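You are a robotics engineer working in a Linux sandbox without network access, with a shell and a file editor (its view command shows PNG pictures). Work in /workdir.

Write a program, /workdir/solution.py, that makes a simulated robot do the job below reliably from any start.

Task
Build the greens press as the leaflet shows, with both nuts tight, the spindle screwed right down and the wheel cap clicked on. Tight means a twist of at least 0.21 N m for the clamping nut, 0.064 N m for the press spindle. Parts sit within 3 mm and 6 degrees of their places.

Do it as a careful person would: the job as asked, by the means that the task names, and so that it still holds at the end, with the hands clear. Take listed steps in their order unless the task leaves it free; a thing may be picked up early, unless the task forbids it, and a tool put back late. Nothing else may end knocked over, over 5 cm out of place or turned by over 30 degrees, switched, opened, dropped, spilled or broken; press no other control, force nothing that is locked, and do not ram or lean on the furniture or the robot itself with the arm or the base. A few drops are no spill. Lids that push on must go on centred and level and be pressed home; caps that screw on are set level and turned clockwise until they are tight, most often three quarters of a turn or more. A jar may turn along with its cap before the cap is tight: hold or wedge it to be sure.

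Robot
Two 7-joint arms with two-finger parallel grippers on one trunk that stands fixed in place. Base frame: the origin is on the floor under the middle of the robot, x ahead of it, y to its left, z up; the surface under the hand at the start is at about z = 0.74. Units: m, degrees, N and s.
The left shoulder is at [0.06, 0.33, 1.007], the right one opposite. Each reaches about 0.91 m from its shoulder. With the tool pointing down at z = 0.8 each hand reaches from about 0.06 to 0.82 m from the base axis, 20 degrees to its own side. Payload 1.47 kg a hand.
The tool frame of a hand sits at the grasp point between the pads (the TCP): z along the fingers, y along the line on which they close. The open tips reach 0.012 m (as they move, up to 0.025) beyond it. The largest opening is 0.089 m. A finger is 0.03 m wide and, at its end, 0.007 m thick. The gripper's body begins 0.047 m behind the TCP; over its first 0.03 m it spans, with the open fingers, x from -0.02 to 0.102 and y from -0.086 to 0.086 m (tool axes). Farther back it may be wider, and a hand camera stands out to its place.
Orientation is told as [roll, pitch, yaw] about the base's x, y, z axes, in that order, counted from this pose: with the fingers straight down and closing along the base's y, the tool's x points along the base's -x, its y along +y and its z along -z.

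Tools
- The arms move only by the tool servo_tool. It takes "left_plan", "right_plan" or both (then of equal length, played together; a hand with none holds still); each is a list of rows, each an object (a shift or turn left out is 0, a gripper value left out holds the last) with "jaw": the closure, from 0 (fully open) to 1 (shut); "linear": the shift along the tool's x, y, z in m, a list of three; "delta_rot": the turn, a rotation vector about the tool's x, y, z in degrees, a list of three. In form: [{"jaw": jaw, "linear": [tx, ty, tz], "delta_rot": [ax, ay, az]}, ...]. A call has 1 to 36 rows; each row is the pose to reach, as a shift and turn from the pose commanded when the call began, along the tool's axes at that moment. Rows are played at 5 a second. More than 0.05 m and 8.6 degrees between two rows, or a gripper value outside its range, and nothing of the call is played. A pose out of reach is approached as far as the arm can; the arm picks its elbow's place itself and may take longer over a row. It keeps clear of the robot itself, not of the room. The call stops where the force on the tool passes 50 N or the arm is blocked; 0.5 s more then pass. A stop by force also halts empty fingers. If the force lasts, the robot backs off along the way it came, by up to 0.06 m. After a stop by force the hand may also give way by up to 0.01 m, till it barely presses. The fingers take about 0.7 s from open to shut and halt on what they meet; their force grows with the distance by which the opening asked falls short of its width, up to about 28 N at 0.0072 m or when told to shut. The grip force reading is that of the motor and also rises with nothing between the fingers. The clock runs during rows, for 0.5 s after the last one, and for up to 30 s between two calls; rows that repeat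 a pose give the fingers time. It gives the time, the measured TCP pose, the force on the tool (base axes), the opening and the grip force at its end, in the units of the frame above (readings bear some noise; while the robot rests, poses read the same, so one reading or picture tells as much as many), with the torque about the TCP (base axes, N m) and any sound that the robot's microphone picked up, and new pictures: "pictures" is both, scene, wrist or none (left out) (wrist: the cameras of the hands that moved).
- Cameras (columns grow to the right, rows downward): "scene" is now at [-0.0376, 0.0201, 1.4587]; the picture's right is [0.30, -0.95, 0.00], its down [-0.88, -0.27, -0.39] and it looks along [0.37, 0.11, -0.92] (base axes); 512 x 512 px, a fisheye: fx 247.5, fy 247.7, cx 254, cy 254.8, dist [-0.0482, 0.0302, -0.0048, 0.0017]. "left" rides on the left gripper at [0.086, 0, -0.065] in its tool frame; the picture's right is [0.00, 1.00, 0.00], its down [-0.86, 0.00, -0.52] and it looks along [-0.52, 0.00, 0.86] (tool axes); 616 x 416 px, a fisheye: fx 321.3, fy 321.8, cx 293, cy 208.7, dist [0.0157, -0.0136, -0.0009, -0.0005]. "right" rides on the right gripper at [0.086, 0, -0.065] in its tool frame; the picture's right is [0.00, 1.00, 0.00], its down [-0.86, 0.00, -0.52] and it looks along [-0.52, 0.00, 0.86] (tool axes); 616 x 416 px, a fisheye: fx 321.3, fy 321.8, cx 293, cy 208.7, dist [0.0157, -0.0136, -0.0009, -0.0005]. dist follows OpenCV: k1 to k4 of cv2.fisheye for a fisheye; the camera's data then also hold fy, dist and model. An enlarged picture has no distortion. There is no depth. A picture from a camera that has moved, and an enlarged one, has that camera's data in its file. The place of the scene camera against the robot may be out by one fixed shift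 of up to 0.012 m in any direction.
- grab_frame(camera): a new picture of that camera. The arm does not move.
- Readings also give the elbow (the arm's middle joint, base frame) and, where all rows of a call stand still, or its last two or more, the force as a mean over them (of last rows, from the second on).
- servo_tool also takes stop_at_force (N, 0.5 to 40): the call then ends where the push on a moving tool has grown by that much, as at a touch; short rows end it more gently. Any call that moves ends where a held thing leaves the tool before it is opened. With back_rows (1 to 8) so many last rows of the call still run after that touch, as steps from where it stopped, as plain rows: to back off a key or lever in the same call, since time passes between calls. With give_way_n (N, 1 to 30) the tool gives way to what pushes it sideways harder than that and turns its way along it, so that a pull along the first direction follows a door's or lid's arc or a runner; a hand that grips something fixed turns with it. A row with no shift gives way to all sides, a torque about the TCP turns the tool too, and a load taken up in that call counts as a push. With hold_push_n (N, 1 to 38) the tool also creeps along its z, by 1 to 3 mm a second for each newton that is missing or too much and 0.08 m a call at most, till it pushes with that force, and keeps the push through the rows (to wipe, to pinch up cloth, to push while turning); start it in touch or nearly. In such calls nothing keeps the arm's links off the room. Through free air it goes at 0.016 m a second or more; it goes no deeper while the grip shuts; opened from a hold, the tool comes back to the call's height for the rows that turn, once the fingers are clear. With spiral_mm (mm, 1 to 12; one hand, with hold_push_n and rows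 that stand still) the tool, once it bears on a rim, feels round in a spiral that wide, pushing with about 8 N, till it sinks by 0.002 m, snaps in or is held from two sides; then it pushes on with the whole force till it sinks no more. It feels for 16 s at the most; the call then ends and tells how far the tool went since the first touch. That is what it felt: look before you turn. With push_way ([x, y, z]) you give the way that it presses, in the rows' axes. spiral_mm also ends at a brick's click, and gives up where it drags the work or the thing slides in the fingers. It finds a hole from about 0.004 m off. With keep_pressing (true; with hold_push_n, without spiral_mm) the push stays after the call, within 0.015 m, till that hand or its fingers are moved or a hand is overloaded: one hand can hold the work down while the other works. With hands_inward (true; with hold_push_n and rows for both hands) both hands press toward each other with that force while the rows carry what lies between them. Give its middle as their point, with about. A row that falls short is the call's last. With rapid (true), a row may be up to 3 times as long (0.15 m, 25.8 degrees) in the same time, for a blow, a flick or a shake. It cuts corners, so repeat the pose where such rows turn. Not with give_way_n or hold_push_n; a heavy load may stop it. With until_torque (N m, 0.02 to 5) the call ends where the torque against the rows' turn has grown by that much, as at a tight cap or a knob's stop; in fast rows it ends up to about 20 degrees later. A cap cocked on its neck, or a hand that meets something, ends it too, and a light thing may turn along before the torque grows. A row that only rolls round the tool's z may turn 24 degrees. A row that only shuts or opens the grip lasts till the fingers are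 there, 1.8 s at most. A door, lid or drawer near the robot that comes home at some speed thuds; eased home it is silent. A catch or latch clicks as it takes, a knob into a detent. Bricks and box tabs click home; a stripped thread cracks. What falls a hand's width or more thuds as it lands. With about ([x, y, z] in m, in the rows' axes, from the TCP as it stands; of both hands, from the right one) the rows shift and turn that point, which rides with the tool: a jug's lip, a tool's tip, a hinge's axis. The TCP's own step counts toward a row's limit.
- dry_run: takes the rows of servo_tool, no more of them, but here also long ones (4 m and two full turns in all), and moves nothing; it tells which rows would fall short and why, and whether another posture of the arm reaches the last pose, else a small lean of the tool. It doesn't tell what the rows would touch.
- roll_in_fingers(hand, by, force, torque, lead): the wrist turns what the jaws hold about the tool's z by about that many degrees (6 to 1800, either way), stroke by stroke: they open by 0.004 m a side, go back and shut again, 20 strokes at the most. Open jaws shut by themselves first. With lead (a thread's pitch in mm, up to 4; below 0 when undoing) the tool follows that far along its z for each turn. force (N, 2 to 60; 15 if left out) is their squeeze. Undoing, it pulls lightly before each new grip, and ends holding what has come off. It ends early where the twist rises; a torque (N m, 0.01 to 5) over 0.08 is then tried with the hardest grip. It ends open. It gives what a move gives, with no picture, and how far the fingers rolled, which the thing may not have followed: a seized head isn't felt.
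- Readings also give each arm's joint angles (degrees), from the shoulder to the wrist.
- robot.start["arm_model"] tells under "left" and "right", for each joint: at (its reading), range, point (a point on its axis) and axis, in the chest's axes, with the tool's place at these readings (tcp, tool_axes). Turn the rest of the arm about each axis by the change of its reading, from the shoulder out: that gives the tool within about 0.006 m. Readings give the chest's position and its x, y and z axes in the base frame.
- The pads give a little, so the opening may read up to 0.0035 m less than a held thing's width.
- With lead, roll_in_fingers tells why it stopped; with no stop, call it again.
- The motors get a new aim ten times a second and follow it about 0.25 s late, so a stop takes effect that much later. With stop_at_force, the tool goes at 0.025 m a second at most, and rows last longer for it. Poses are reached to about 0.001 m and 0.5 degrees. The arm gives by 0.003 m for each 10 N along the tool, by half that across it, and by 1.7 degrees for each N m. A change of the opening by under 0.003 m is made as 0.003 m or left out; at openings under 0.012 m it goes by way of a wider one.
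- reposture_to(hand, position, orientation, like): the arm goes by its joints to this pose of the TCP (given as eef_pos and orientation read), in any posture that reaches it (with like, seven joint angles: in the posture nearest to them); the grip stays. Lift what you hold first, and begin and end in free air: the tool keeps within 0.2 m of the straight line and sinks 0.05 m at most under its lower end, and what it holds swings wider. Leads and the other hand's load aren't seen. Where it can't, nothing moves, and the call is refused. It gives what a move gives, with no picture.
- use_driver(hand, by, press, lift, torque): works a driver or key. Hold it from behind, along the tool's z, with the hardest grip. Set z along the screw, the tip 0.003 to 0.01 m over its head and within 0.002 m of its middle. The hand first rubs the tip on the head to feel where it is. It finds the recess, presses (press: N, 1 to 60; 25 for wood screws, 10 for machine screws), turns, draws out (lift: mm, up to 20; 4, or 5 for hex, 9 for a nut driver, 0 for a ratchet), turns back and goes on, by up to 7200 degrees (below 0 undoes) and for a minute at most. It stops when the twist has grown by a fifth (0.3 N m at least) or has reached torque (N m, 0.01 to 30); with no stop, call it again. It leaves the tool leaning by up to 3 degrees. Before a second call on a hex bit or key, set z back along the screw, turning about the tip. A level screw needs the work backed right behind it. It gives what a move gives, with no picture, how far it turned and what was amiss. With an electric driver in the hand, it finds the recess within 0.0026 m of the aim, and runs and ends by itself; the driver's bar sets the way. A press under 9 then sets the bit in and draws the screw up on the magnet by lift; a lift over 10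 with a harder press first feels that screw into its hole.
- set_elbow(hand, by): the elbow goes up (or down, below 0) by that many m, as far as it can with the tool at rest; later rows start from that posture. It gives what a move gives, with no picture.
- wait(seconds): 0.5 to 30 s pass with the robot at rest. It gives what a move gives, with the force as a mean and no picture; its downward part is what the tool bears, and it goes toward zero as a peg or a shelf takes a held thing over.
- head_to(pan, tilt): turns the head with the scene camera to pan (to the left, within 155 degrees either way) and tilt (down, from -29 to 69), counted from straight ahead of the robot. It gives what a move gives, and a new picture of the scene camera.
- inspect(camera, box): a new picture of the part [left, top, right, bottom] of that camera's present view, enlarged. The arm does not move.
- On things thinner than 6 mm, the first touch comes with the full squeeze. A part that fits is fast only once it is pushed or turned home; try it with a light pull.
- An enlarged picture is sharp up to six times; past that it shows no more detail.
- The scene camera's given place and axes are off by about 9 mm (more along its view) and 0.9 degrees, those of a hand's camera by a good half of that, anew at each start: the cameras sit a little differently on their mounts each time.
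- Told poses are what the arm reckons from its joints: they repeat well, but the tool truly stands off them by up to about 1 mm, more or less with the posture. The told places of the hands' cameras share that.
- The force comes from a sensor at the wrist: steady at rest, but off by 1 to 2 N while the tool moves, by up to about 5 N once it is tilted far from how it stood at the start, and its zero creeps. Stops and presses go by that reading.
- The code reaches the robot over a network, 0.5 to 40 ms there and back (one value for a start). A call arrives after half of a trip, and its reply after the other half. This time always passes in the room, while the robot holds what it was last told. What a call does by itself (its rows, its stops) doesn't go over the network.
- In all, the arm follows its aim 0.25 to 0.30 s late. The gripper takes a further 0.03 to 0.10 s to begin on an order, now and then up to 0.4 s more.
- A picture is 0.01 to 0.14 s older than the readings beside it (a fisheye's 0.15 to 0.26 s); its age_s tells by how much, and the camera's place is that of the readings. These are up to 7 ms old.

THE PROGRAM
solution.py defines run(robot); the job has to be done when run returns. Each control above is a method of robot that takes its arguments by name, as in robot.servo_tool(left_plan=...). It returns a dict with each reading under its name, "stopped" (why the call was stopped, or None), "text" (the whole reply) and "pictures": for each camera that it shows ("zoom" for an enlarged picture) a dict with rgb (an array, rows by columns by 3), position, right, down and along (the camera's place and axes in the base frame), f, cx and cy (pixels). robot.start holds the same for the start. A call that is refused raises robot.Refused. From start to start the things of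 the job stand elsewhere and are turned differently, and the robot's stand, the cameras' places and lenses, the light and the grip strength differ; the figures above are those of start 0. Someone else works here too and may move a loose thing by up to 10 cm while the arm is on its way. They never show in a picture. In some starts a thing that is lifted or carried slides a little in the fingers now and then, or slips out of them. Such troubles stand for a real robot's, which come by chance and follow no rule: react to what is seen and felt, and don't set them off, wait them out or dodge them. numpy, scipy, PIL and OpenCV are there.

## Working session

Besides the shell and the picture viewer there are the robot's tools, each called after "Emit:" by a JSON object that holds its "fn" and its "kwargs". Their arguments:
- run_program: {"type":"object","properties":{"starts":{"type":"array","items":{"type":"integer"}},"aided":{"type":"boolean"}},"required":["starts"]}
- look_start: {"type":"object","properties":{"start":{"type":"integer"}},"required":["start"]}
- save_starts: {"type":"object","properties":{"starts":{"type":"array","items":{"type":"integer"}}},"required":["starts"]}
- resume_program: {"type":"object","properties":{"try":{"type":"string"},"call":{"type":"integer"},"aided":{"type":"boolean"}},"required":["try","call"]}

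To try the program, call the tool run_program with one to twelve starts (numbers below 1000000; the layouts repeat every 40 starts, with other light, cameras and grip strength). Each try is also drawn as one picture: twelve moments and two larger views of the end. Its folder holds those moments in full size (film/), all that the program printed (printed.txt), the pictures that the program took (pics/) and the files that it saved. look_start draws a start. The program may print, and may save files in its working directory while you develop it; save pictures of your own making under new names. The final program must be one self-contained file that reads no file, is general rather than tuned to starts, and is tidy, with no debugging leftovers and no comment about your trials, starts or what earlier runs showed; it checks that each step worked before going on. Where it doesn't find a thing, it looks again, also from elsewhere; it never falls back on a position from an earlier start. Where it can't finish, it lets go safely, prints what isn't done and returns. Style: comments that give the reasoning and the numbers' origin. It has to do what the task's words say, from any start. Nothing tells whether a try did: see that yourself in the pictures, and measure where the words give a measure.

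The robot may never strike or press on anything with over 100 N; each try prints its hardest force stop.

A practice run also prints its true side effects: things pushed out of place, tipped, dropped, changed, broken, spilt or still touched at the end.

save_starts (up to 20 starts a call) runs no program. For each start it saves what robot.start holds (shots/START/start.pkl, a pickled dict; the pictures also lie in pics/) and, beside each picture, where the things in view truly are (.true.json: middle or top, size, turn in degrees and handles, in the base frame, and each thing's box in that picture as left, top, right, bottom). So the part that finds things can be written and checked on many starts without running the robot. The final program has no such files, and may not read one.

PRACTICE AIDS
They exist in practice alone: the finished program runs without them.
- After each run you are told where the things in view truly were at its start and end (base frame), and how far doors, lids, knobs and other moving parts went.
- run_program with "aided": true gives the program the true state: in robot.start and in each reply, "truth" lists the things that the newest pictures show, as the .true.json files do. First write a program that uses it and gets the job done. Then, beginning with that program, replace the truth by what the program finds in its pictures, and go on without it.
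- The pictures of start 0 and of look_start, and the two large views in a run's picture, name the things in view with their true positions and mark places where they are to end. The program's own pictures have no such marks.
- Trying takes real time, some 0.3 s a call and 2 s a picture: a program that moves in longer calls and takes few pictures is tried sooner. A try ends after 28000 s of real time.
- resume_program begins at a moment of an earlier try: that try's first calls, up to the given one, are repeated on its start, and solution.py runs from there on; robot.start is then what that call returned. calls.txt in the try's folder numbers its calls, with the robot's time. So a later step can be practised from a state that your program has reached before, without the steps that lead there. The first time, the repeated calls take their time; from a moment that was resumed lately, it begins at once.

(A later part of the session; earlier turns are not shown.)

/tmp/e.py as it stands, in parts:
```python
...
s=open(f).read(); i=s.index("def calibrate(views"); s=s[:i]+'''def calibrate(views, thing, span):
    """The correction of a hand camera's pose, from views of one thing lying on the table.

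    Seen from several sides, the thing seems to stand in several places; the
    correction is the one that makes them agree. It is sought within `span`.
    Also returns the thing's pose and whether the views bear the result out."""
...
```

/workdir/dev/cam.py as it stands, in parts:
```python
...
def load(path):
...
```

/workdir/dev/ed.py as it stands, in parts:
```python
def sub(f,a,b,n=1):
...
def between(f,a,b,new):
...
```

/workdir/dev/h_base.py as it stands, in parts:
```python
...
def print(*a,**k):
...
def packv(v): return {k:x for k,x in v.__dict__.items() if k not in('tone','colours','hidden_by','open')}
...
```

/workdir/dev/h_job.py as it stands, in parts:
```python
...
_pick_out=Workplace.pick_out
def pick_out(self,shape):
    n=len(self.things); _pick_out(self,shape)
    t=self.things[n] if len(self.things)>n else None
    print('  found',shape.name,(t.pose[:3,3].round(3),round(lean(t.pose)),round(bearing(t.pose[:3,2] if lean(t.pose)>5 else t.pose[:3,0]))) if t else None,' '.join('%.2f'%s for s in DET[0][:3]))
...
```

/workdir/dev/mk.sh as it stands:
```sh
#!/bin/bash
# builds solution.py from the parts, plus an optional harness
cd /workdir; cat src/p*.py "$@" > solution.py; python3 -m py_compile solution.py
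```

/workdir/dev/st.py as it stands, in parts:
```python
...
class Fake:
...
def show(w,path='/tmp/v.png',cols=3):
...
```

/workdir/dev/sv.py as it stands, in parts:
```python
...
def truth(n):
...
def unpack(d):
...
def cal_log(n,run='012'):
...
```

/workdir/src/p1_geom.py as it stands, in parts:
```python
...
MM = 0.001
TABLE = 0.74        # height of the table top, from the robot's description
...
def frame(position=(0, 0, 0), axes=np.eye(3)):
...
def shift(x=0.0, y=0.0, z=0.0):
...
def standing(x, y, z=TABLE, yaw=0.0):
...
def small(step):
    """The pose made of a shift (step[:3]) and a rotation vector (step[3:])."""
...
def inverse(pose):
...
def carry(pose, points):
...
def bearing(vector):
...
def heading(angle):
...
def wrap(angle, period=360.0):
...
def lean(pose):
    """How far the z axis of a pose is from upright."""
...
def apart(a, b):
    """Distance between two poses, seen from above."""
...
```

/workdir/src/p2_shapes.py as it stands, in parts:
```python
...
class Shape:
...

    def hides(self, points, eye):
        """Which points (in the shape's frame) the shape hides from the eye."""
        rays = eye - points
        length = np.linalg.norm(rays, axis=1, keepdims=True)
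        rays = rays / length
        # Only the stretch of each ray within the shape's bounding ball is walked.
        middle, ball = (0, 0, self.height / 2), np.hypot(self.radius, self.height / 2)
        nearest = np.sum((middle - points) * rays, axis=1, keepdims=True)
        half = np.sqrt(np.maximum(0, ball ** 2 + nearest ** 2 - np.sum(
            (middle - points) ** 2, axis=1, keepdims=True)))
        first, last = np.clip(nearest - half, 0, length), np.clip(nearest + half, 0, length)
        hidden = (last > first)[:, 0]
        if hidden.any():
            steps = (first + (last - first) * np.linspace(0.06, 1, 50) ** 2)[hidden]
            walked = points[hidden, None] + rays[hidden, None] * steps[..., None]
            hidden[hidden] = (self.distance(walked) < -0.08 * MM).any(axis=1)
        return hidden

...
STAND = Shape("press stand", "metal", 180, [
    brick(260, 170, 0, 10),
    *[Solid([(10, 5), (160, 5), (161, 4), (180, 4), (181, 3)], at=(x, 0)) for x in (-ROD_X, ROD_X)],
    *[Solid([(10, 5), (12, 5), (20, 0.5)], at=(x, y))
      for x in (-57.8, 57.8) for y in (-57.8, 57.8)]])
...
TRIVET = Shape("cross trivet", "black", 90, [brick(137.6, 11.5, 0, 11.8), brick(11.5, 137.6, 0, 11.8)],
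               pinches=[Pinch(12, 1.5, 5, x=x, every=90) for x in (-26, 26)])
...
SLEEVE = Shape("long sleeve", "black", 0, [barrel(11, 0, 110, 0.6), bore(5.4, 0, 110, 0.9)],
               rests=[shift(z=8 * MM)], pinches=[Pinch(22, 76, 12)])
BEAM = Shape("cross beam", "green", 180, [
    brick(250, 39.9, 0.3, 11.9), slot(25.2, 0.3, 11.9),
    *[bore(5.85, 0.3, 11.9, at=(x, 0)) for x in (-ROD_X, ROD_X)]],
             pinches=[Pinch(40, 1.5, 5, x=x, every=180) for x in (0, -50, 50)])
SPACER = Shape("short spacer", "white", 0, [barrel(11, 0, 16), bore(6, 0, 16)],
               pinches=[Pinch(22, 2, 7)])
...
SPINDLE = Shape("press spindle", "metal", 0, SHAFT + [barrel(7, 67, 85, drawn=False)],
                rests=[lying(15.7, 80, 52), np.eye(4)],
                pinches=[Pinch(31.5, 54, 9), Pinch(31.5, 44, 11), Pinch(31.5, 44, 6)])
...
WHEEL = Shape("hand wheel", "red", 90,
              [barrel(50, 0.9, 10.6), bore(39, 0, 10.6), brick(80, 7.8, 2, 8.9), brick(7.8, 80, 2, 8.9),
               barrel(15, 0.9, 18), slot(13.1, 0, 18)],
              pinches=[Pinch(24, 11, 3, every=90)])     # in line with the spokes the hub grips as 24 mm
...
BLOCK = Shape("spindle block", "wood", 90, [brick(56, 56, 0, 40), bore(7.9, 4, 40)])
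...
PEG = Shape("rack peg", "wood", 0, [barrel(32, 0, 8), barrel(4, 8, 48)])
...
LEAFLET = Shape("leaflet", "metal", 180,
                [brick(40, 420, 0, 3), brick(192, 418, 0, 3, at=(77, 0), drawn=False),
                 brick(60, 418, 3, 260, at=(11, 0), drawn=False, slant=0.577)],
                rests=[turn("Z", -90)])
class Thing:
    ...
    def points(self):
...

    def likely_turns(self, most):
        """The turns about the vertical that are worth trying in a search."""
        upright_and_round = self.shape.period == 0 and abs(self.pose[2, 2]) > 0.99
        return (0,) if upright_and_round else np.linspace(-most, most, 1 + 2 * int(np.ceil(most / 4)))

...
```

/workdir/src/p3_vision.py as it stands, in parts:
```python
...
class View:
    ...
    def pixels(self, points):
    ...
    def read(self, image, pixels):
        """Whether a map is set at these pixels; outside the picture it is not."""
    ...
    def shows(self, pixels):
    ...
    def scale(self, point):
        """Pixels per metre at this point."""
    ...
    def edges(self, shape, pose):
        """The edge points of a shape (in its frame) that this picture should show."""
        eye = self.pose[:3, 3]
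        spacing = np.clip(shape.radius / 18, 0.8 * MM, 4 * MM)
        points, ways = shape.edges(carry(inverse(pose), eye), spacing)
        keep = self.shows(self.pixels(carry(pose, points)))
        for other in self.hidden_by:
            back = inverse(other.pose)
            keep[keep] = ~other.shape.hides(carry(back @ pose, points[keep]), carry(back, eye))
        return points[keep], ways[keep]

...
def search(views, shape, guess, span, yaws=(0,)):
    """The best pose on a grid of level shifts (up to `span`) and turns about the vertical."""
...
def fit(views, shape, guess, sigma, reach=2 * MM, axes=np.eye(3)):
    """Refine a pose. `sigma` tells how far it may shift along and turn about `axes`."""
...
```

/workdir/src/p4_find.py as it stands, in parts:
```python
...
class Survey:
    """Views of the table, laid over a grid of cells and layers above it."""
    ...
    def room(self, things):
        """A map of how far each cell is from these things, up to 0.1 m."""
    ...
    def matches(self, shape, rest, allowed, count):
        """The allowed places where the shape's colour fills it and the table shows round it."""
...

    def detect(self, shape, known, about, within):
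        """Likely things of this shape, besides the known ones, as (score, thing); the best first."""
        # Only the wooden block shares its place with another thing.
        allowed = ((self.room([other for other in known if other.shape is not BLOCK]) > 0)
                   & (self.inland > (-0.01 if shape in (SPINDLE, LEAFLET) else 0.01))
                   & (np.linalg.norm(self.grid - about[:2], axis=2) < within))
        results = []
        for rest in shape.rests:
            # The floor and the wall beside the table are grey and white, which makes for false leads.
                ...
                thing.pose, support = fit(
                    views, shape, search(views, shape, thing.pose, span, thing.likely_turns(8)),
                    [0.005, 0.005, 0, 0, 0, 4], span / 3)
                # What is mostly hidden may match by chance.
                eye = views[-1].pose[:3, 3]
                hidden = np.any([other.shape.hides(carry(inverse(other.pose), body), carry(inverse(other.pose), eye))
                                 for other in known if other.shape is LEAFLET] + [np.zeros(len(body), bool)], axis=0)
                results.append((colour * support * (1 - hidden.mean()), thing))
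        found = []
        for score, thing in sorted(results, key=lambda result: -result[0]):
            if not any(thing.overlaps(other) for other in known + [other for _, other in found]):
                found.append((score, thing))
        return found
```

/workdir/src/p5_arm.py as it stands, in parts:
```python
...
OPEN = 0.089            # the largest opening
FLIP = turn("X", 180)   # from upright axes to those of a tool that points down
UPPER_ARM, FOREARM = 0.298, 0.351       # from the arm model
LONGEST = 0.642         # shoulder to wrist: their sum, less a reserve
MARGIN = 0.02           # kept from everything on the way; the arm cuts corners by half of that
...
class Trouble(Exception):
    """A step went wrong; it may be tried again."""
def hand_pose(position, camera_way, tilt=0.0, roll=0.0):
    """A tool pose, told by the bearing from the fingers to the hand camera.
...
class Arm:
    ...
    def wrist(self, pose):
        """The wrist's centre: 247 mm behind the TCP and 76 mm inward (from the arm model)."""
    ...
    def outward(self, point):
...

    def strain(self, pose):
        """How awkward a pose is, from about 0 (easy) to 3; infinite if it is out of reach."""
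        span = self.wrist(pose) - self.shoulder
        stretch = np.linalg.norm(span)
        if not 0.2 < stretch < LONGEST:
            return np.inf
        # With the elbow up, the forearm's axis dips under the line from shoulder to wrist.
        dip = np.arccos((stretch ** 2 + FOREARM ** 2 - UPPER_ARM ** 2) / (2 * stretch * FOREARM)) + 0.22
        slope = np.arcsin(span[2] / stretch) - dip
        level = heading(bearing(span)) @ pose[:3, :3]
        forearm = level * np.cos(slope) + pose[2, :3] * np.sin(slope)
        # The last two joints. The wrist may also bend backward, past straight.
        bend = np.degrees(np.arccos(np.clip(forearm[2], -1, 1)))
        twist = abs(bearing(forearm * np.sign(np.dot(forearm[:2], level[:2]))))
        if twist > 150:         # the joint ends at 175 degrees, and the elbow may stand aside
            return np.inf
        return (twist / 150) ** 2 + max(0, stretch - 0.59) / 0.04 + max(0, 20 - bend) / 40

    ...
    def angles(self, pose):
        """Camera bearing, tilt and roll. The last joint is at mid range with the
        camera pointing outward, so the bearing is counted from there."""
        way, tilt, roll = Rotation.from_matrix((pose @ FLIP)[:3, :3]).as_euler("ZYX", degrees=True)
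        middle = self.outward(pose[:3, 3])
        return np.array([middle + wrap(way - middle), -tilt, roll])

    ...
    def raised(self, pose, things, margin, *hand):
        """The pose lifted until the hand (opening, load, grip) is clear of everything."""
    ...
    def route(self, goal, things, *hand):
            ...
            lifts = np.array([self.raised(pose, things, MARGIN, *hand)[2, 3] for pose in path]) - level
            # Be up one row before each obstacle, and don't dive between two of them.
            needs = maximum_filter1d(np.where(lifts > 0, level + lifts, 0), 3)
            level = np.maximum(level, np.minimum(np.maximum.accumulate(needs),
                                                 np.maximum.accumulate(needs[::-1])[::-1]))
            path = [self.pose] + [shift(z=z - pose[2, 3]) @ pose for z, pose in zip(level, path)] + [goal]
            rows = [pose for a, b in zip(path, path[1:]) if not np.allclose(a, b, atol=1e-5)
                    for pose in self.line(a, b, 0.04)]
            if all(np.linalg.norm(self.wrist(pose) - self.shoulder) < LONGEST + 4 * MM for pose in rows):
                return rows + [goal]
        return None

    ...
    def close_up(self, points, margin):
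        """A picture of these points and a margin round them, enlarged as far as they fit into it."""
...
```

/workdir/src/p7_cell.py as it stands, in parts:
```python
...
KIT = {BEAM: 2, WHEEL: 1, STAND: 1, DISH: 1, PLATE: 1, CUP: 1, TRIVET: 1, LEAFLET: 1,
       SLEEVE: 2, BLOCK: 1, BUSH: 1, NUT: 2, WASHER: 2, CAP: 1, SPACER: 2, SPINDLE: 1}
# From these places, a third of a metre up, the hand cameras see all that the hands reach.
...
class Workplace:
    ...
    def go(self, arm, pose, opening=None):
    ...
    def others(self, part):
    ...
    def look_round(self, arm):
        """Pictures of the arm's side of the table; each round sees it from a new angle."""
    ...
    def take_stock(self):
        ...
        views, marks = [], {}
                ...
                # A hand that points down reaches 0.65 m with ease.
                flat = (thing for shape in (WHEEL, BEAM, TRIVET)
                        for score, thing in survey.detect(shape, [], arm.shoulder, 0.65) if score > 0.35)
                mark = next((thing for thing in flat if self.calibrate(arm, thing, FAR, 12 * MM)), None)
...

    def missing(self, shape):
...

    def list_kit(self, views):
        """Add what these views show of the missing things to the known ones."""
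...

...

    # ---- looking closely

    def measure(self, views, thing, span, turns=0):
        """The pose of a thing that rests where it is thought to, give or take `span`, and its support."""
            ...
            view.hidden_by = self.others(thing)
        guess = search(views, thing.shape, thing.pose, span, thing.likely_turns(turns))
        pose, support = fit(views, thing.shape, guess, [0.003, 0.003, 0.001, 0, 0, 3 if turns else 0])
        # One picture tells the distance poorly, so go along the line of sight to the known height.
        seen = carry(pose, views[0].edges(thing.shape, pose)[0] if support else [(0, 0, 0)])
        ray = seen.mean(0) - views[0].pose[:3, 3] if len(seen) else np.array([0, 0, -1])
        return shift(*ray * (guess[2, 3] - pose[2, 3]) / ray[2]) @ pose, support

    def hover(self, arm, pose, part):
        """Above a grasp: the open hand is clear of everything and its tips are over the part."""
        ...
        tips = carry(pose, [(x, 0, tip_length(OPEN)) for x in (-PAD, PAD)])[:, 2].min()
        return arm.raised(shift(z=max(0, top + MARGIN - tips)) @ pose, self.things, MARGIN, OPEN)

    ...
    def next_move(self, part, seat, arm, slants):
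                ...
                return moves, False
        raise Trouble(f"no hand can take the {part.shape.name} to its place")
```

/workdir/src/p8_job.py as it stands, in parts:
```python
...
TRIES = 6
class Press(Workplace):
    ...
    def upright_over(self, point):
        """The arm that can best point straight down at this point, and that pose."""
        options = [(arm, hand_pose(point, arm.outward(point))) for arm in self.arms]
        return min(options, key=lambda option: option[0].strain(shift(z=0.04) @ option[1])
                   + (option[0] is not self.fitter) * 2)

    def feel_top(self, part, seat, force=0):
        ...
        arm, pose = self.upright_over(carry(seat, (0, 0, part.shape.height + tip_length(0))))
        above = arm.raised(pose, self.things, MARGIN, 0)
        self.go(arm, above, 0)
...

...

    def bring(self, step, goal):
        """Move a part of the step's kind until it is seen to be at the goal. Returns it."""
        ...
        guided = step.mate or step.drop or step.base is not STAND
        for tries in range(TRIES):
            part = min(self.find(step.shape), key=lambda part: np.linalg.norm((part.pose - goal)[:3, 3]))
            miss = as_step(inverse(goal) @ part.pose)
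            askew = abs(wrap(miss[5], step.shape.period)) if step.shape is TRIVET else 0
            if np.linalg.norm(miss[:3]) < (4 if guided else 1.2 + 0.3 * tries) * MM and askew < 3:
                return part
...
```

View /tmp/v.png

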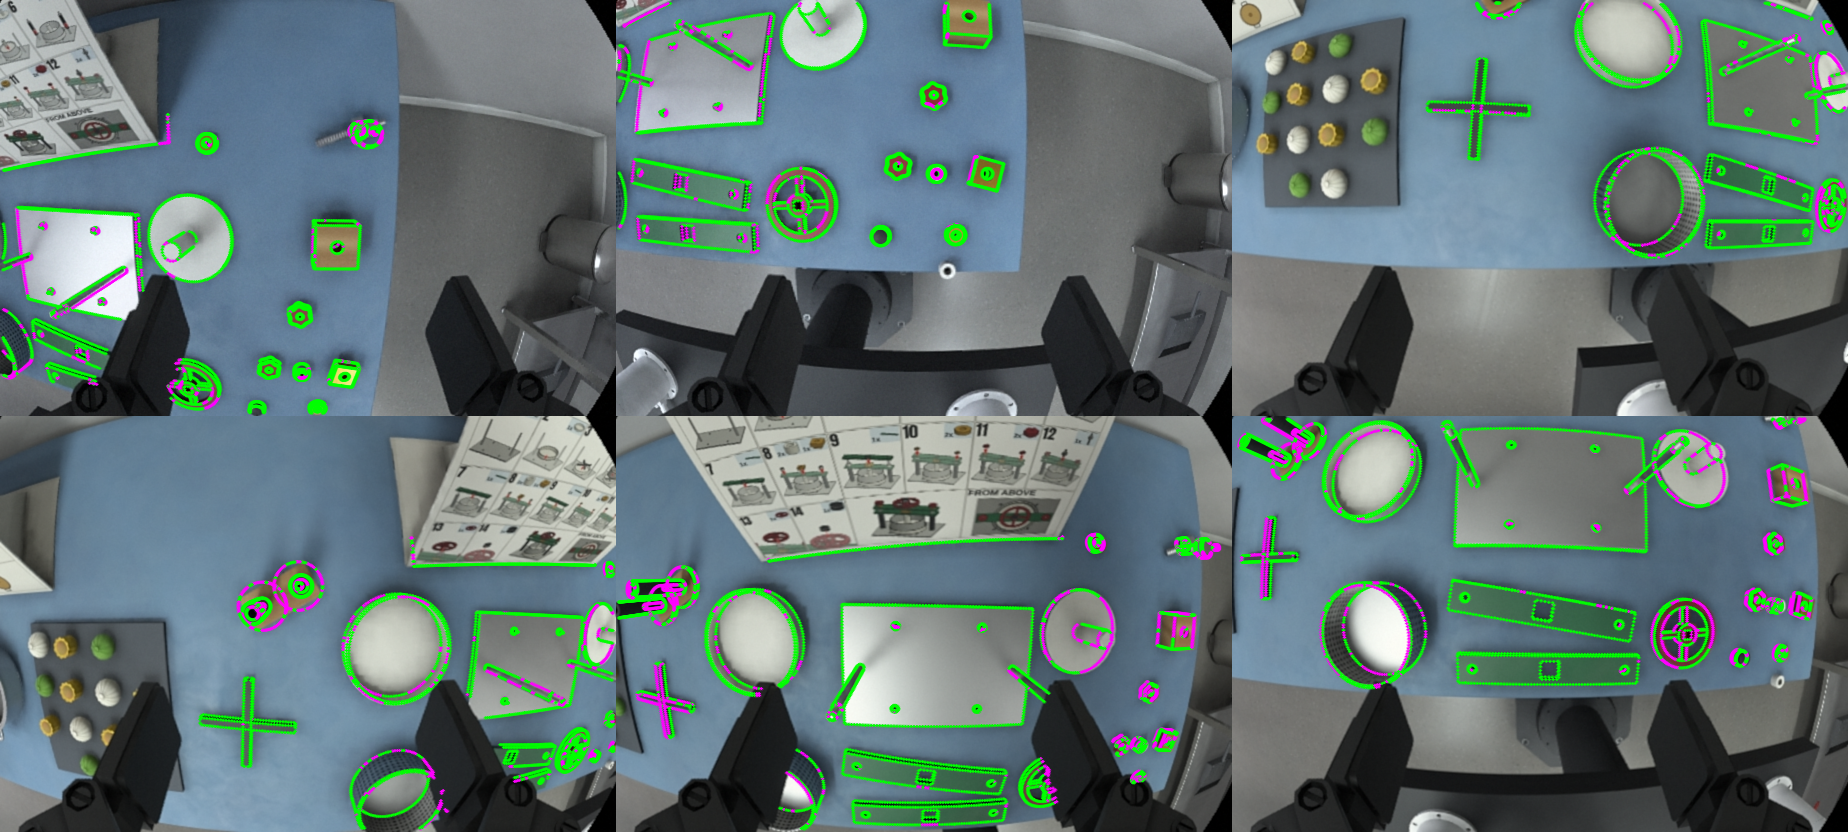

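```bash
cd /workdir; python3 - <<'E'
exec(open('dev/ed.py').read())
f='src/p4_find.py'
between(f,'    def detect(self, shape, known, about, within):','        found = []','''    def within(self, points, distance):
        """A map of the cells this close to any of these points."""
        return np.any([np.linalg.norm(self.grid - point[:2], axis=2) < distance for point in points], axis=0)

    def detect(self, shape, known, area):
        """Likely things of this shape in an area, besides the known ones, as (score, thing); best first."""
        # Only the wooden block shares its place with another thing. Parts may overhang the table.
        allowed = (area & (self.room([other for other in known if other.shape is not BLOCK]) > 0)
                   & (self.inland > -0.01))
        results = []
        for rest in shape.rests:
            # The floor and the wall beside the table are grey and white, which makes for false leads.
            for colour, thing in self.matches(shape, rest, allowed, 14 if shape.radius < 0.02 else 5):
                body = thing.points()
                views = sorted(self.views, key=lambda v: v.scale(thing.middle())
                               * v.shows(v.pixels(body)).mean())[-2:]
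                for view in views:
                    view.hidden_by = known
                span = 6 * MM + max(shape.radius, shape.height * np.sin(np.radians(lean(rest)))) / 8
                thing.pose, support = fit(
                    views, shape, search(views, shape, thing.pose, span, thing.likely_turns(8)),
                    [0.005, 0.005, 0, 0, 0, 4], span / 3)
                # What is mostly hidden behind the leaflet may match by chance.
                hidden = sum(other.hides(body, views[-1].pose[:3, 3]).mean()
                             for other in known if other.shape is LEAFLET)
                results.append((colour * support * (1 - hidden), thing))
''')
f='src/p2_shapes.py'
sub(f,'''    def likely_turns(self, most):''','''    def hides(self, points, eye):
        back = inverse(self.pose)
        return self.shape.hides(carry(back, points), carry(back, eye))

    def likely_turns(self, most):''')
f='src/p3_vision.py'
sub(f,'''            back = inverse(other.pose)
            keep[keep] = ~other.shape.hides(carry(back @ pose, points[keep]), carry(back, eye))
''','''            keep[keep] = ~other.hides(carry(pose, points[keep]), eye)
''')
f='src/p7_cell.py'
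sub(f,'CAP: 1, SPACER: 2, SPINDLE: 1}','CAP: 1, SPINDLE: 1, SPACER: 2}')
sub(f,'''                flat = (thing for shape in (WHEEL, BEAM, TRIVET)
                        for score, thing in survey.detect(shape, [], arm.shoulder, 0.65) if score > 0.35)''','''                area = survey.within([arm.shoulder], 0.65)
                flat = (thing for shape in (WHEEL, BEAM, TRIVET)
                        for score, thing in survey.detect(shape, [], area) if score > 0.35)''')
between(f,'    def list_kit(self, views):','    # ---- looking closely','''    def list_kit(self, views=()):
        """Find all that is missing. A faint match counts only after looks from more angles."""
        views = list(views)
        for looks, least in enumerate((0.4, 0.3, 0.15)):
            if looks or not views:
                self.rounds += 1
                views += [view for arm in self.arms for view in self.look_round(arm)]
            self.survey = Survey(views)
            for shape in KIT:
                for _ in range(self.missing(shape)):
                    self.pick_out(shape, least)
            if not any(self.missing(shape) for shape in KIT if shape not in (LEAFLET, BLOCK)):
                return

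    def pick_out(self, shape, least):
        """Add the likeliest thing of this shape to the known ones, if it scores at least this."""
        stands = [thing.middle() for thing in self.things if thing.shape is STAND]
        # The leaflet matters only if it stands by the press, anything else if it is in reach.
        area = (self.survey.within(stands, 0.4) if shape is LEAFLET and stands
                else self.survey.within([arm.shoulder for arm in self.arms], REACH))
        known = [thing for thing in self.things if not (shape is SLEEVE and thing.shape is PEG)]
        found = [(score * 0.5 ** sum(apart(thing.pose, pose) < 0.02 for pose in self.letdowns), thing)
                 for score, thing in self.survey.detect(shape, known, area)]
        score, thing = max(found, key=lambda pair: pair[0], default=(0, None))
        if score < (0.15 if shape in (LEAFLET, BLOCK) else least):      # mere obstacles: rather one too many
            return
        self.things.append(thing)
        if shape.pinches:
            self.loose.append(thing)
        if shape is SLEEVE and thing.pose[2, 3] > TABLE + 4 * MM:
            self.things.append(Thing(PEG, standing(*thing.pose[:2, 3])))

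    def forget(self, thing):
        self.things, self.loose = self.others(thing), [part for part in self.loose if part is not thing]

    def find(self, shape):
        """The loose things of this shape. If one is missing, the table is looked over again."""
        if self.missing(shape):
            for part in self.loose:     # whatever moved it may have moved others as well
                self.forget(part)
            self.list_kit()
        known = [thing for thing in (self.loose if shape.pinches else self.things) if thing.shape is shape]
        if not known:
            raise Trouble(f"the {shape.name} is nowhere to be seen")
        return known

''')
sub(f,'''        raise Trouble(f"no hand can take the {part.shape.name} to its place")''','''        self.forget(part)       # it, or something next to it, may have been seen wrongly
        raise Trouble(f"no hand can take the {part.shape.name} to its place")''')
sub(f,'''        guess = search(views, thing.shape, thing.pose, span, thing.likely_turns(turns))
        pose, support = fit(views, thing.shape, guess, [0.003, 0.003, 0.001, 0, 0, 3 if turns else 0])
''','''        # The two edges of a thin wall are easily mixed up, so a poor match is sought anew
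        # from a little nearer and farther.
        results = []
        for dz in (0, 2 * MM, -2 * MM):
            guess = search(views, thing.shape, shift(z=dz) @ thing.pose, span, thing.likely_turns(turns))
            results.append(fit(views, thing.shape, guess, [0.003, 0.003, 0.001, 0, 0, 3 if turns else 0]))
            if results[-1][1] > 0.75:
                break
        pose, support = max(results, key=lambda result: result[1])
''')
sub(f,'(guess[2, 3] - pose[2, 3]) / ray[2]','(thing.pose[2, 3] - pose[2, 3]) / ray[2]')
sub(f,'''        return arm.raised(shift(z=max(0, top + MARGIN - tips)) @ pose, self.things, MARGIN, OPEN)''','''        pose = shift(z=max(0, top + MARGIN - tips)) @ pose
        return arm.in_reach(arm.raised(pose, self.things, MARGIN, OPEN))''')
f='src/p5_arm.py'
sub(f,'''LONGEST = 0.642 ''','''REACH = 0.92            # from a shoulder to the fingertips
LONGEST = 0.642 ''')
sub(f,'''    def strain(self, pose):''','''    def stretch(self, pose):
        return float(np.linalg.norm(self.wrist(pose) - self.shoulder))

    def in_reach(self, pose):
        """The pose, with the fingers swung outward by a few degrees if the arm is too short otherwise."""
        axis = heading(self.outward(pose[:3, 3]) - 90)
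        leaned = (frame(pose[:3, 3], (small(np.r_[0, 0, 0, axis * angle]) @ pose)[:3, :3]) for angle in range(10))
        return next((pose for pose in leaned if self.stretch(pose) < LONGEST), pose)

    def strain(self, pose):''')
sub(f,'all(np.linalg.norm(self.wrist(pose) - self.shoulder) < LONGEST + 4 * MM for pose in rows)','all(self.stretch(pose) < LONGEST + 4 * MM for pose in rows)')
sub(f,'''        way, tilt, roll = Rotation.from_matrix((pose @ FLIP)[:3, :3]).as_euler("ZYX", degrees=True)
        middle = self.outward(pose[:3, 3])
        return np.array([middle + wrap(way - middle), -tilt, roll])''','''        axes, middle = pose @ FLIP, self.outward(pose[:3, 3])
        tilt, roll = np.degrees([np.arcsin(np.clip(axes[2, 0], -1, 1)), np.arctan2(axes[2, 1], axes[2, 2])])
        return np.array([middle + wrap(bearing(axes[:3, 0]) - middle), tilt, roll])''')
f='src/p8_job.py'
sub(f,'''        options = [(arm, hand_pose(point, arm.outward(point))) for arm in self.arms]
        return min(options, key=lambda option: option[0].strain(shift(z=0.04) @ option[1])
                   + (option[0] is not self.fitter) * 2)
''','''        def pose(arm):
            return hand_pose(point, arm.outward(point))

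        arm = min(self.arms, key=lambda arm: arm.stretch(pose(arm)))
        if self.fitter.stretch(pose(self.fitter)) < LONGEST:
            arm = self.fitter
        return arm, arm.in_reach(pose(arm))
''')
sub(f,'above = arm.raised(pose, self.things, MARGIN, 0)','above = arm.in_reach(arm.raised(pose, self.things, MARGIN, 0))')
sub(f,'(4 if guided else 1.2 + 0.3 * tries) * MM','(4 if guided else 1.6 + 0.2 * tries) * MM')
sub(f,'''        for tries in range(TRIES):
            part = min(self.find''','''        if self.missing(step.shape):
            self.look_for(Thing(step.shape, goal))
        for tries in range(TRIES):
            part = min(self.find''')
sub(f,'''    def bring(self, step, goal):''','''    def look_for(self, part):
        """A part that has slipped out may have landed just where it was to go."""
        arm, pose = self.upright_over(carry(part.pose, (0, 0, part.shape.height)))
        self.go(arm, self.hover(arm, pose, part), OPEN)
        part.pose, support = self.measure([arm.close_up(part.points(), 10 * MM)], part, 5 * MM, 30)
        if support > 0.6:
            self.things.append(part)
            self.loose.append(part)

    def bring(self, step, goal):''')
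f='dev/h_job.py'
sub(f,'''def pick_out(self,shape):
    n=len(self.things); _pick_out(self,shape)''','''def pick_out(self,shape,least):
    if not os.path.exists('survey%d.pkl'%self.rounds): pickle.dump([packv(v) for v in self.survey.views],open('survey%d.pkl'%self.rounds,'wb'))
    n=len(self.things); _pick_out(self,shape,least)''')
E
cat > dev/det.py <<'E'
exec(open('/workdir/dev/st.py').read())
import time
def views_of(a):
    if '_' in a: return int(a.split('start')[1].split(':')[0]),[unpack(v) for v in pickle.load(open('/workdir/runs/%s/survey%s.pkl'%tuple((a+':').split(':')[:2]),'rb'))]
    return int(a),cal_log(int(a))[0]
DET=[[]]; _d=Survey.detect
def detect(s,*a):
    r=_d(s,*a); DET[0]=r; return r
Survey.detect=detect
for a in sys.argv[1:]:
    n,V=views_of(a); T=truth(n); w=Workplace(Fake()); w.survey=Survey(V); t0=time.time(); out=[]
    for sh,c in KIT.items():
        for i in range(c):
            k=len(w.things); w.pick_out(sh,.15); r=DET[0]
            e=min([apart(w.things[k].pose,q) for s,q in T if s is sh]+[9]) if len(w.things)>k else -1
            sc=[s for s,_ in r]+[0,0]
            if sc[0]<.5 or (i==c-1 and sc[1]>.6*sc[0]) or not(0<=e<.008 or e==9) or sh is SPINDLE: out.append('%s %.2f|%.2f %s'%(sh.name.split()[-1],sc[0],sc[1],'e%.0f'%(e*1e3) if e<9 else (w.things[k].middle().round(2),round(lean(w.things[k].pose)))))
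    print(a,'%.0fs'%(time.time()-t0),'; '.join(out),flush=True); show(w,f'/tmp/d{n}.png')
E
ls -d runs/012*; (python3 dev/det.py 033_start81 033_start82 033_start83 033_start86 035_start82 035_start83 > /tmp/o1 &  python3 dev/det.py $(ls -d runs/012* | sed 's/.*start//') > /tmp/o2; wait); cat /tmp/o1 /tmp/o2
```

```text
runs/012_start41
runs/012_start42
runs/012_start43
runs/012_start46
runs/012_start47
033_start81 39s sleeve 0.49|0.19 e3; nut 0.79|0.61 e103; spindle 0.67|0.34 (array([ 0.86, -0.14,  0.75]), 80)
033_start82 39s cup 0.49|0.10 e3; nut 0.79|0.08 e105; spindle 0.56|0.41 (array([ 0.83, -0.29,  0.75]), 80); spacer 0.41|0.12 e2
033_start83 36s cup 0.45|0.13 e1; nut 0.82|0.07 e75; spindle 0.60|0.43 (array([ 0.57, -0.32,  0.75]), 80)
033_start86 37s cup 0.49|0.08 e3; sleeve 0.49|0.18 e1; nut 0.80|0.08 e68; spindle 0.74|0.40 (array([ 0.71, -0.21,  0.79]), 0)
41 40s nut 0.73|0.05 e103; spindle 0.62|0.32 (array([ 0.86, -0.14,  0.75]), 80); spacer 0.43|0.13 e1
42 39s beam 0.67|0.00 e11; wheel 0.60|0.00 e10; cup 0.32|0.10 e7; trivet 0.51|0.13 e9; sleeve 0.49|0.32 e1; sleeve 0.32|0.18 e2; nut 0.83|0.81 e104; washer 0.56|0.13 e11; spindle 0.58|0.42 (array([ 0.82, -0.29,  0.75]), 80); spacer 0.22|0.11 e4
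43 36s cup 0.47|0.18 e3; nut 0.85|0.04 e76; spindle 0.61|0.33 (array([ 0.56, -0.32,  0.75]), 80)
46 38s cup 0.49|0.11 e2; sleeve 0.47|0.14 e1; nut 0.85|0.79 e67; spindle 0.72|0.34 (array([ 0.71, -0.2 ,  0.79]), 0)
47 37s dish 0.48|0.20 e3; cup 0.39|0.07 e3; sleeve 0.36|0.32 e4; sleeve 0.32|0.15 e5; nut 0.59|0.06 e149; spindle 0.41|0.34 (array([ 0.71, -0.39,  0.75]), 80); spacer 0.42|0.09 e2Traceback (most recent call last):
  File "/workdir/dev/det.py", line 11, in <module>
    n,V=views_of(a); T=truth(n); w=Workplace(Fake()); w.survey=Survey(V); t0=time.time(); out=[]
        ~~~~~~~~^^^
  File "/workdir/dev/det.py", line 4, in views_of
    if '_' in a: return int(a.split('start')[1].split(':')[0]),[unpack(v) for v in pickle.load(open('/workdir/runs/%s/survey%s.pkl'%tuple((a+':').split(':')[:2]),'rb'))]
                                                                                               ~~~~^^^^^^^^^^^^^^^^^^^^^^^^^^^^^^^^^^^^^^^^^^^^^^^^^^^^^^^^^^^^^^^^^^^^
FileNotFoundError: [Errno 2] No such file or directory: '/workdir/runs/035_start82/survey.pkl'
```

```bash
cd /workdir; sed -i 's/enumerate((0.4, 0.3, 0.15))/enumerate((0.3, 0.22, 0.15))/' src/p7_cell.py; dev/mk.sh dev/h_base.py dev/h_job.py; python3 - <<'E'
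exec(open('/workdir/dev/st.py').read())
w=Workplace(Fake()); a=w.arms[1]
for ang in [(10,20,5),(100,-40,-20),(-60,60,30)]:
    print(a.angles(hand_pose((.5,.3,1),*ang)))
p=hand_pose((.72,.06,.97),-20); print(a.stretch(p),a.stretch(a.in_reach(p)),a.angles(a.in_reach(p)))
E
```

```text
[10. 20.  5.]
[100. -40. -20.]
[-60.  60.  30.]
0.6708099861077762 0.6392847568222203 [-19.9831   6.9946  -0.2761]
```

Emit:
{"fn": "run_program", "kwargs": {"starts": [121,122,126,143]}}

```text
start 121: the program ran to its end; ended at 1515 s after 630 calls; force stops 0; side effects: none; picture: runs/036_start121/film.png
truly, at the start (base frame, m): press stand middle [0.653, 0.232, 0.83], turned -87.0 degrees; drip dish middle [0.696, 0.483, 0.754], turned -83.0 degrees; cross trivet middle [0.605, 0.669, 0.746], turned -49.0 degrees; strainer cup middle [0.498, 0.51, 0.77], turned -102.0 degrees; press plate middle [0.7, 0.014, 0.777], turned -88.0 degrees; long sleeve middle [0.79, 0.695, 0.803], turned -112.0 degrees; cross beam middle [0.44, 0.253, 0.746], turned -88.0 degrees; short spacer middle [0.499, -0.122, 0.748], turned -102.0 degrees; thick washer middle [0.697, -0.106, 0.744], turned 54.0 degrees; long sleeve middle [0.768, 0.643, 0.803], turned -112.0 degrees; cross beam middle [0.52, 0.24, 0.746], turned -90.0 degrees; short spacer middle [0.52, -0.066, 0.748], turned -85.0 degrees; thick washer middle [0.443, -0.066, 0.744], turned -174.0 degrees; square bush middle [0.82, -0.066, 0.753], turned 27.0 degrees; hand wheel middle [0.559, 0.029, 0.749], turned -85.0 degrees; clamping nut middle [0.571, -0.063, 0.748], turned -27.0 degrees
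truly, at the end (base frame, m): press stand middle [0.653, 0.232, 0.83], turned -87.0 degrees; drip dish middle [0.652, 0.233, 0.764], turned -155.0 degrees; strainer cup middle [0.651, 0.233, 0.796], turned 168.0 degrees; press plate middle [0.653, 0.233, 0.807], turned -70.0 degrees; long sleeve middle [0.658, 0.127, 0.805], turned 176.0 degrees; cross beam middle [0.653, 0.231, 0.894], turned -87.0 degrees; short spacer middle [0.658, 0.127, 0.88], turned -76.0 degrees; thick washer middle [0.648, 0.337, 0.904], turned 87.0 degrees; long sleeve middle [0.648, 0.337, 0.805], turned -169.0 degrees; cross beam middle [0.653, 0.231, 0.866], turned -87.0 degrees; thick washer middle [0.659, 0.127, 0.904], turned -141.0 degrees; square bush middle [0.654, 0.231, 0.875], turned 1.0 degrees; hand wheel middle [0.654, 0.231, 0.927], turned -73.0 degrees; clamping nut middle [0.648, 0.337, 0.917], turned -23.0 degrees; clamping nut middle [0.658, 0.127, 0.917], turned -85.0 degrees; press spindle middle [0.654, 0.231, 0.898], turned -66.0 degrees
TROUBLE the clamping nut isn't where it was
calls 630 t1898 jmax [122.  63. 165. 146.  95.  99. 162.]

start 122: the program ran to its end; ended at 1466 s after 632 calls; force stops 0; side effects: none; picture: runs/036_start122/film.png
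truly, at the start (base frame, m): press stand middle [0.625, 0.146, 0.83], turned -91.0 degrees; drip dish middle [0.662, 0.408, 0.754], turned -89.0 degrees; cross trivet middle [0.552, 0.617, 0.746], turned -94.0 degrees; strainer cup middle [0.428, 0.391, 0.77], turned -80.0 degrees; press plate middle [0.673, -0.07, 0.777], turned 85.0 degrees; long sleeve middle [0.719, 0.591, 0.803], turned -61.0 degrees; cross beam middle [0.374, 0.152, 0.746], turned -91.0 degrees; short spacer middle [0.466, -0.233, 0.748], turned 82.0 degrees; thick washer middle [0.805, -0.097, 0.744], turned 50.0 degrees; long sleeve middle [0.747, 0.542, 0.803], turned -61.0 degrees; cross beam middle [0.454, 0.161, 0.746], turned 80.0 degrees; short spacer middle [0.337, -0.251, 0.748], turned 135.0 degrees; thick washer middle [0.384, -0.262, 0.744], turned 106.0 degrees; square bush middle [0.468, -0.297, 0.753], turned 166.0 degrees; hand wheel middle [0.423, -0.048, 0.749], turned -87.0 degrees; clamping nut middle [0.474, -0.182, 0.748], turned 88.0 degrees
truly, at the end (base frame, m): press stand middle [0.625, 0.146, 0.83], turned -91.0 degrees; drip dish middle [0.625, 0.149, 0.764], turned -149.0 degrees; strainer cup middle [0.624, 0.146, 0.796], turned -155.0 degrees; press plate middle [0.624, 0.145, 0.807], turned 99.0 degrees; long sleeve middle [0.623, 0.041, 0.805], turned -92.0 degrees; cross beam middle [0.625, 0.146, 0.894], turned -91.0 degrees; thick washer middle [0.626, 0.251, 0.904], turned 94.0 degrees; long sleeve middle [0.627, 0.251, 0.805], turned -61.0 degrees; cross beam middle [0.625, 0.145, 0.866], turned 89.0 degrees; short spacer middle [0.623, 0.041, 0.88], turned 166.0 degrees; thick washer middle [0.623, 0.041, 0.904], turned 133.0 degrees; square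 bush middle [0.625, 0.145, 0.875], turned 180.0 degrees; hand wheel middle [0.423, -0.048, 0.749], turned -87.0 degrees; clamping nut middle [0.626, 0.251, 0.917], turned 93.0 degrees; clamping nut middle [0.623, 0.041, 0.917], turned -133.0 degrees; press spindle middle [0.821, -0.287, 0.755], turned 110.0 degrees
TROUBLE no hand can take the press spindle to its place
TROUBLE no hand can take the press spindle to its place
TROUBLE no hand can take the press spindle to its place
TROUBLE no hand can take the press spindle to its place
TROUBLE no hand can take the press spindle to its place
TROUBLE no hand can take the press spindle to its place
TROUBLE it went wrong too often
calls 632 t1726 jmax [ 92.  66.  79. 152.  88.  96. 158.]

start 126: the program ran to its end; ended at 1628 s after 689 calls; force stops 0; side effects: none; picture: runs/036_start126/film.png
truly, at the start (base frame, m): press stand middle [0.682, 0.154, 0.83], turned -91.0 degrees; drip dish middle [0.682, 0.382, 0.754], turned -91.0 degrees; cross trivet middle [0.624, 0.605, 0.746], turned 138.0 degrees; strainer cup middle [0.483, 0.39, 0.77], turned -92.0 degrees; press plate middle [0.699, -0.075, 0.777], turned -89.0 degrees; long sleeve middle [0.831, 0.548, 0.803], turned -81.0 degrees; cross beam middle [0.434, 0.162, 0.746], turned -91.0 degrees; short spacer middle [0.63, -0.285, 0.748], turned 53.0 degrees; thick washer middle [0.49, -0.206, 0.744], turned -123.0 degrees; long sleeve middle [0.84, 0.493, 0.803], turned -81.0 degrees; cross beam middle [0.553, 0.17, 0.746], turned -92.0 degrees; short spacer middle [0.434, -0.296, 0.748], turned -59.0 degrees; thick washer middle [0.427, -0.227, 0.744], turned 102.0 degrees; square bush middle [0.805, -0.297, 0.753], turned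 21.0 degrees; hand wheel middle [0.553, -0.101, 0.749], turned -94.0 degrees; clamping nut middle [0.566, -0.204, 0.748], turned 94.0 degrees
truly, at the end (base frame, m): press stand middle [0.682, 0.154, 0.83], turned -91.0 degrees; drip dish middle [0.681, 0.152, 0.764], turned 160.0 degrees; cross trivet middle [0.682, 0.152, 0.76], turned 44.0 degrees; strainer cup middle [0.682, 0.155, 0.796], turned 178.0 degrees; press plate middle [0.682, 0.154, 0.807], turned -74.0 degrees; long sleeve middle [0.68, 0.049, 0.805], turned -143.0 degrees; cross beam middle [0.682, 0.154, 0.894], turned -91.0 degrees; long sleeve middle [0.685, 0.259, 0.805], turned -127.0 degrees; cross beam middle [0.682, 0.153, 0.866], turned -91.0 degrees; short spacer middle [0.68, 0.049, 0.88], turned -35.0 degrees; thick washer middle [0.679, 0.049, 0.904], turned 128.0 degrees; square bush middle [0.682, 0.153, 0.875], turned 86.0 degrees; hand wheel middle [0.683, 0.153, 0.927], turned -69.0 degrees; clamping nut middle [0.684, 0.259, 0.917], turned 96.0 degrees; clamping nut middle [0.68, 0.049, 0.917], turned -21.0 degrees; press spindle middle [0.683, 0.153, 0.898], turned -66.0 degrees
calls 689 t2026 jmax [ 94.  66.  65. 147.  75. 104. 161.]

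start 143: the program ran to its end; ended at 1585 s after 673 calls; force stops 0; side effects: none; picture: runs/036_start143/film.png
truly, at the start (base frame, m): press stand middle [0.659, 0.086, 0.83], turned -83.0 degrees; drip dish middle [0.672, 0.335, 0.754], turned -87.0 degrees; cross trivet middle [0.538, 0.544, 0.746], turned -142.0 degrees; strainer cup middle [0.483, 0.33, 0.77], turned -89.0 degrees; press plate middle [0.685, -0.135, 0.777], turned -90.0 degrees; long sleeve middle [0.763, 0.529, 0.803], turned -75.0 degrees; cross beam middle [0.435, 0.066, 0.746], turned -85.0 degrees; short spacer middle [0.581, -0.213, 0.748], turned 112.0 degrees; thick washer middle [0.484, -0.275, 0.744], turned -70.0 degrees; long sleeve middle [0.777, 0.475, 0.803], turned -75.0 degrees; cross beam middle [0.508, 0.109, 0.746], turned -89.0 degrees; short spacer middle [0.418, -0.183, 0.748], turned -171.0 degrees; thick washer middle [0.531, -0.258, 0.744], turned -175.0 degrees; square bush middle [0.879, -0.138, 0.753], turned -150.0 degrees; hand wheel middle [0.54, -0.125, 0.749], turned -90.0 degrees; clamping nut middle [0.703, -0.269, 0.748], turned -71.0 degrees
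truly, at the end (base frame, m): press stand middle [0.659, 0.086, 0.83], turned -83.0 degrees; drip dish middle [0.661, 0.087, 0.764], turned -171.0 degrees; strainer cup middle [0.66, 0.087, 0.796], turned -157.0 degrees; press plate middle [0.658, 0.086, 0.807], turned -53.0 degrees; long sleeve middle [0.672, -0.019, 0.805], turned -128.0 degrees; cross beam middle [0.658, 0.086, 0.894], turned -83.0 degrees; short spacer middle [0.646, 0.19, 0.88], turned 150.0 degrees; thick washer middle [0.671, -0.018, 0.904], turned -34.0 degrees; long sleeve middle [0.646, 0.19, 0.805], turned -128.0 degrees; cross beam middle [0.659, 0.086, 0.866], turned -83.0 degrees; short spacer middle [0.672, -0.019, 0.88], turned -137.0 degrees; thick washer middle [0.646, 0.19, 0.904], turned -137.0 degrees; square bush middle [0.659, 0.086, 0.875], turned -85.0 degrees; hand wheel middle [0.66, 0.086, 0.927], turned -152.0 degrees; clamping nut middle [0.646, 0.19, 0.917], turned -7.0 degrees; clamping nut middle [0.672, -0.019, 0.917], turned -71.0 degrees
TROUBLE the bush stands 2 mm proud
TROUBLE no hand can take the press spindle to its place
calls 673 t2019 jmax [102.  76.  60. 141.  84. 102. 161.]
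```

```bash
cd /workdir; for s in 121 126 143; do echo "#### $s"; sed -n '/=== step 16/,$p' runs/036_start$s/log.txt | cut -c1-220 | grep -v set_e; done
```

```text
#### 121
=== step 16 hand wheel t1801 call 576
 move hand wheel left [0.56 0.03 0.74] [ 5.  0. -0.] [18.  0. -0.] roomy last 0.0s call 576
  o105 sight wheel [-1.4 -0.6 0.0|0.0 0.0 0.7] 0.89
  o106 take wheel [0.1 0.1 0.0|-0.0 -0.0 0.2] 0.93
  o107 feel_load wheel [-0.1 0.4 0.0|-0.0 0.0 -0.2] 0.91
  o108 let_go wheel [-0.1 0.3 0.0|-0.0 -0.0 -0.3] 0.94
  off [0.5 0.2 0.0|0.0 0.0 -90.3]
STATE 16 call 595
=== step 17 wheel cap t1831 call 595
 move wheel cap left [0.46  0.096 0.74 ] [-30.   0.  -0.] [-12.   0.  -0.] roomy last 0.1s call 595
  o109 sight cap [-1.5 -1.0 0.0|0.0 0.0 -0.0] 0.98
  o110 take cap [-0.2 0.0 0.0|0.0 -0.0 -0.0] 1.00
  o111 feel_load cap [0.6 0.2 0.0|0.0 -0.0 -0.0] 0.80
  o112 aim_at spindle [0.4 0.2 0.0|0.0 0.0 0.0] 0.87
   #609 servo l {'stop_at_force': 5} z230.6 F [0.0, 0.3, -0.5] w 0.0237 stopped in row 11 (left hand): FORCE;  
   #611 servo l {'stop_at_force': 10} z230.5 F [-0.1, 0.4, 0.0] w 0.0237 stopped in row 5 (left hand): FORCE;  
   #612 servo l {'hold_push_n': 8, 'spiral_mm': 4} z222.2 F [0.5, 0.4, -0.2] w 0.0237 the left tool went since the first touch: [-0.0005, 0.0, -0.008] | heard: snap | stopped in row 5 (left hand): it sank and bears again
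  o113 let_go cap [0.2 -0.0 0.0|0.0 0.0 -0.0] 0.99
  off [0.3 -0.1 -0.0|0.0 -0.0 -90.0]
   #620 servo l {'stop_at_force': 5} z235.8 F [0.8, 0.1, 0.7] w 0.0 stopped in row 10 (left hand): FORCE;  
   #621 servo l {'hold_push_n': 38} z235.7 F [-13.1, 3.3, 35.8] w 0.0  
   #622 servo l {'hold_push_n': 38} z235.7 F [-13.6, 3.3, 38.2] w 0.0  
   #624 servo l {'stop_at_force': 5} z235.9 F [-1.3, 0.4, 2.2] w 0.0 stopped in row 4 (left hand): FORCE;  
  top wheel cap 1.1 (seat 196.1)
STATE 17 call 625
The press is built.
calls 630 t1898 jmax [122.  63. 165. 146.  95.  99. 162.]
#### 126
=== step 16 hand wheel t1944 call 637
 move hand wheel left [ 0.553 -0.1    0.74 ] [-4.  0. -0.] [21.  0. -0.] roomy last 0.0s call 637
  o121 sight wheel [-0.5 -0.8 0.0|0.0 0.0 0.1] 0.92
  o122 take wheel [0.1 -0.8 0.0|-0.0 -0.0 0.1] 0.93
  o123 feel_load wheel [0.0 0.1 0.0|0.0 0.0 -0.2] 0.92
  o124 let_go wheel [0.1 0.5 0.0|-0.0 -0.0 -0.3] 0.96
  off [0.2 0.3 0.0|-0.0 -0.0 -90.3]
STATE 16 call 656
=== step 17 wheel cap t1970 call 656
 move wheel cap left [0.509 0.009 0.74 ] [-30.  10.  -0.] [-9. 10. -0.] roomy last 0.1s call 656
  o125 sight cap [-2.2 -0.7 0.0|0.0 0.0 -0.0] 0.99
  o126 take cap [-0.4 -0.4 0.0|-0.0 -0.0 0.0] 0.98
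  o127 feel_load cap [0.2 -0.4 0.0|0.0 0.0 -0.0] 0.99
  o128 aim_at spindle [0.3 -0.0 0.0|0.0 0.0 0.0] 0.87
  o129 let_go cap [-0.6 0.1 0.0|-0.0 0.0 -0.0] 0.98
  off [-0.2 -0.2 -0.0|0.0 -0.0 -90.0]
   #679 servo l {'stop_at_force': 5} z236.8 F [0.2, 0.2, -0.7] w 0.0 stopped in row 10 (left hand): FORCE;  
   #680 servo l {'hold_push_n': 38} z235.4 F [-11.2, 4.6, 32.0] w 0.0 heard: snap 
   #681 servo l {'hold_push_n': 38} z235.4 F [-13.5, 4.9, 37.8] w 0.0  
   #683 servo l {'stop_at_force': 5} z235.5 F [-0.7, 0.1, 1.2] w 0.0 stopped in row 4 (left hand): FORCE;  
  top wheel cap 0.2 (seat 196.6)
STATE 17 call 684
The press is built.
calls 689 t2026 jmax [ 94.  66.  65. 147.  75. 104. 161.]
#### 143
=== step 16 hand wheel t1902 call 615
 move hand wheel left [ 0.541 -0.125  0.74 ] [-0.  0. -0.] [-63.   0.  -0.] roomy last 0.0s call 615
  o105 sight wheel [-1.2 -1.6 0.0|0.0 0.0 -0.2] 0.95
  o106 take wheel [-0.4 -0.2 0.0|-0.0 0.0 0.3] 0.96
  o107 feel_load wheel [0.2 -0.5 0.0|0.0 0.0 -0.3] 0.94
   #629 servo l {'stop_at_force': 5} z231.5 F [-0.3, -1.0, 0.4] w 0.0228 stopped in row 15 (left hand): FORCE;  
   #631 servo l {'stop_at_force': 10} z231.5 F [-0.3, -0.6, 0.7] w 0.0228 stopped in row 4 (left hand): FORCE;  
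   #632 servo l {'hold_push_n': 8, 'spiral_mm': 4} z213.6 F [-0.3, -0.1, 0.8] w 0.0228 the left tool went since the first touch: [-0.0009, 0.0011, -0.0179] | stopped in row 5 (left hand): it sank and bears again, or is h
  o108 let_go wheel [0.5 -1.3 0.0|-0.0 -0.0 -0.2] 0.94
  off [-0.2 -0.5 0.0|0.0 0.0 179.8]
STATE 16 call 637
=== step 17 wheel cap t1951 call 637
 move wheel cap left [ 0.44  -0.103  0.74 ] [-45.  10.  -0.] [-18.  10.  -0.] roomy last 0.1s call 637
  o109 sight cap [-0.9 -0.9 0.0|0.0 0.0 -0.0] 0.98
  o110 take cap [-0.4 -0.2 0.0|-0.0 0.0 0.0] 0.98
  o111 feel_load cap [0.1 -0.2 0.0|-0.0 0.0 -0.0] 0.89
  o112 aim_at spindle [0.2 -0.0 0.0|0.0 0.0 0.0] 0.95
   #651 servo l {'stop_at_force': 5} z232.9 F [-0.5, -0.7, 0.1] w 0.0237 stopped in row 12 (left hand): FORCE;  
   #653 servo l {'stop_at_force': 10} z233.7 F [-0.4, -0.7, -0.1] w 0.0237 stopped in row 4 (left hand): FORCE;  
   #654 servo l {'hold_push_n': 8, 'spiral_mm': 4} z226.9 F [-0.7, -0.7, 2.1] w 0.0237 the left tool went since the first touch: [-0.0005, 0.0002, -0.0066] | stopped in row 5 (left hand): it sank and bears again, or is h
  o113 let_go cap [-0.4 0.0 0.0|-0.0 0.0 0.0] 0.99
  off [-0.3 0.0 -0.0|0.0 0.0 -90.0]
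   #662 servo l {'stop_at_force': 5} z237.8 F [-0.3, -0.5, 1.0] w 0.0 stopped in row 10 (left hand): FORCE;  
   #663 servo l {'hold_push_n': 38} z236.2 F [-12.3, 5.0, 33.3] w 0.0 heard: snap 
   #664 servo l {'hold_push_n': 38} z236.2 F [-14.6, 6.1, 38.2] w 0.0  
   #666 servo l {'stop_at_force': 5} z236.5 F [-1.5, -0.6, 2.3] w 0.0 stopped in row 4 (left hand): FORCE;  
  top wheel cap 0.7 (seat 197.1)
STATE 17 call 667
The press is built.
calls 673 t2019 jmax [102.  76.  60. 141.  84. 102. 161.]
```

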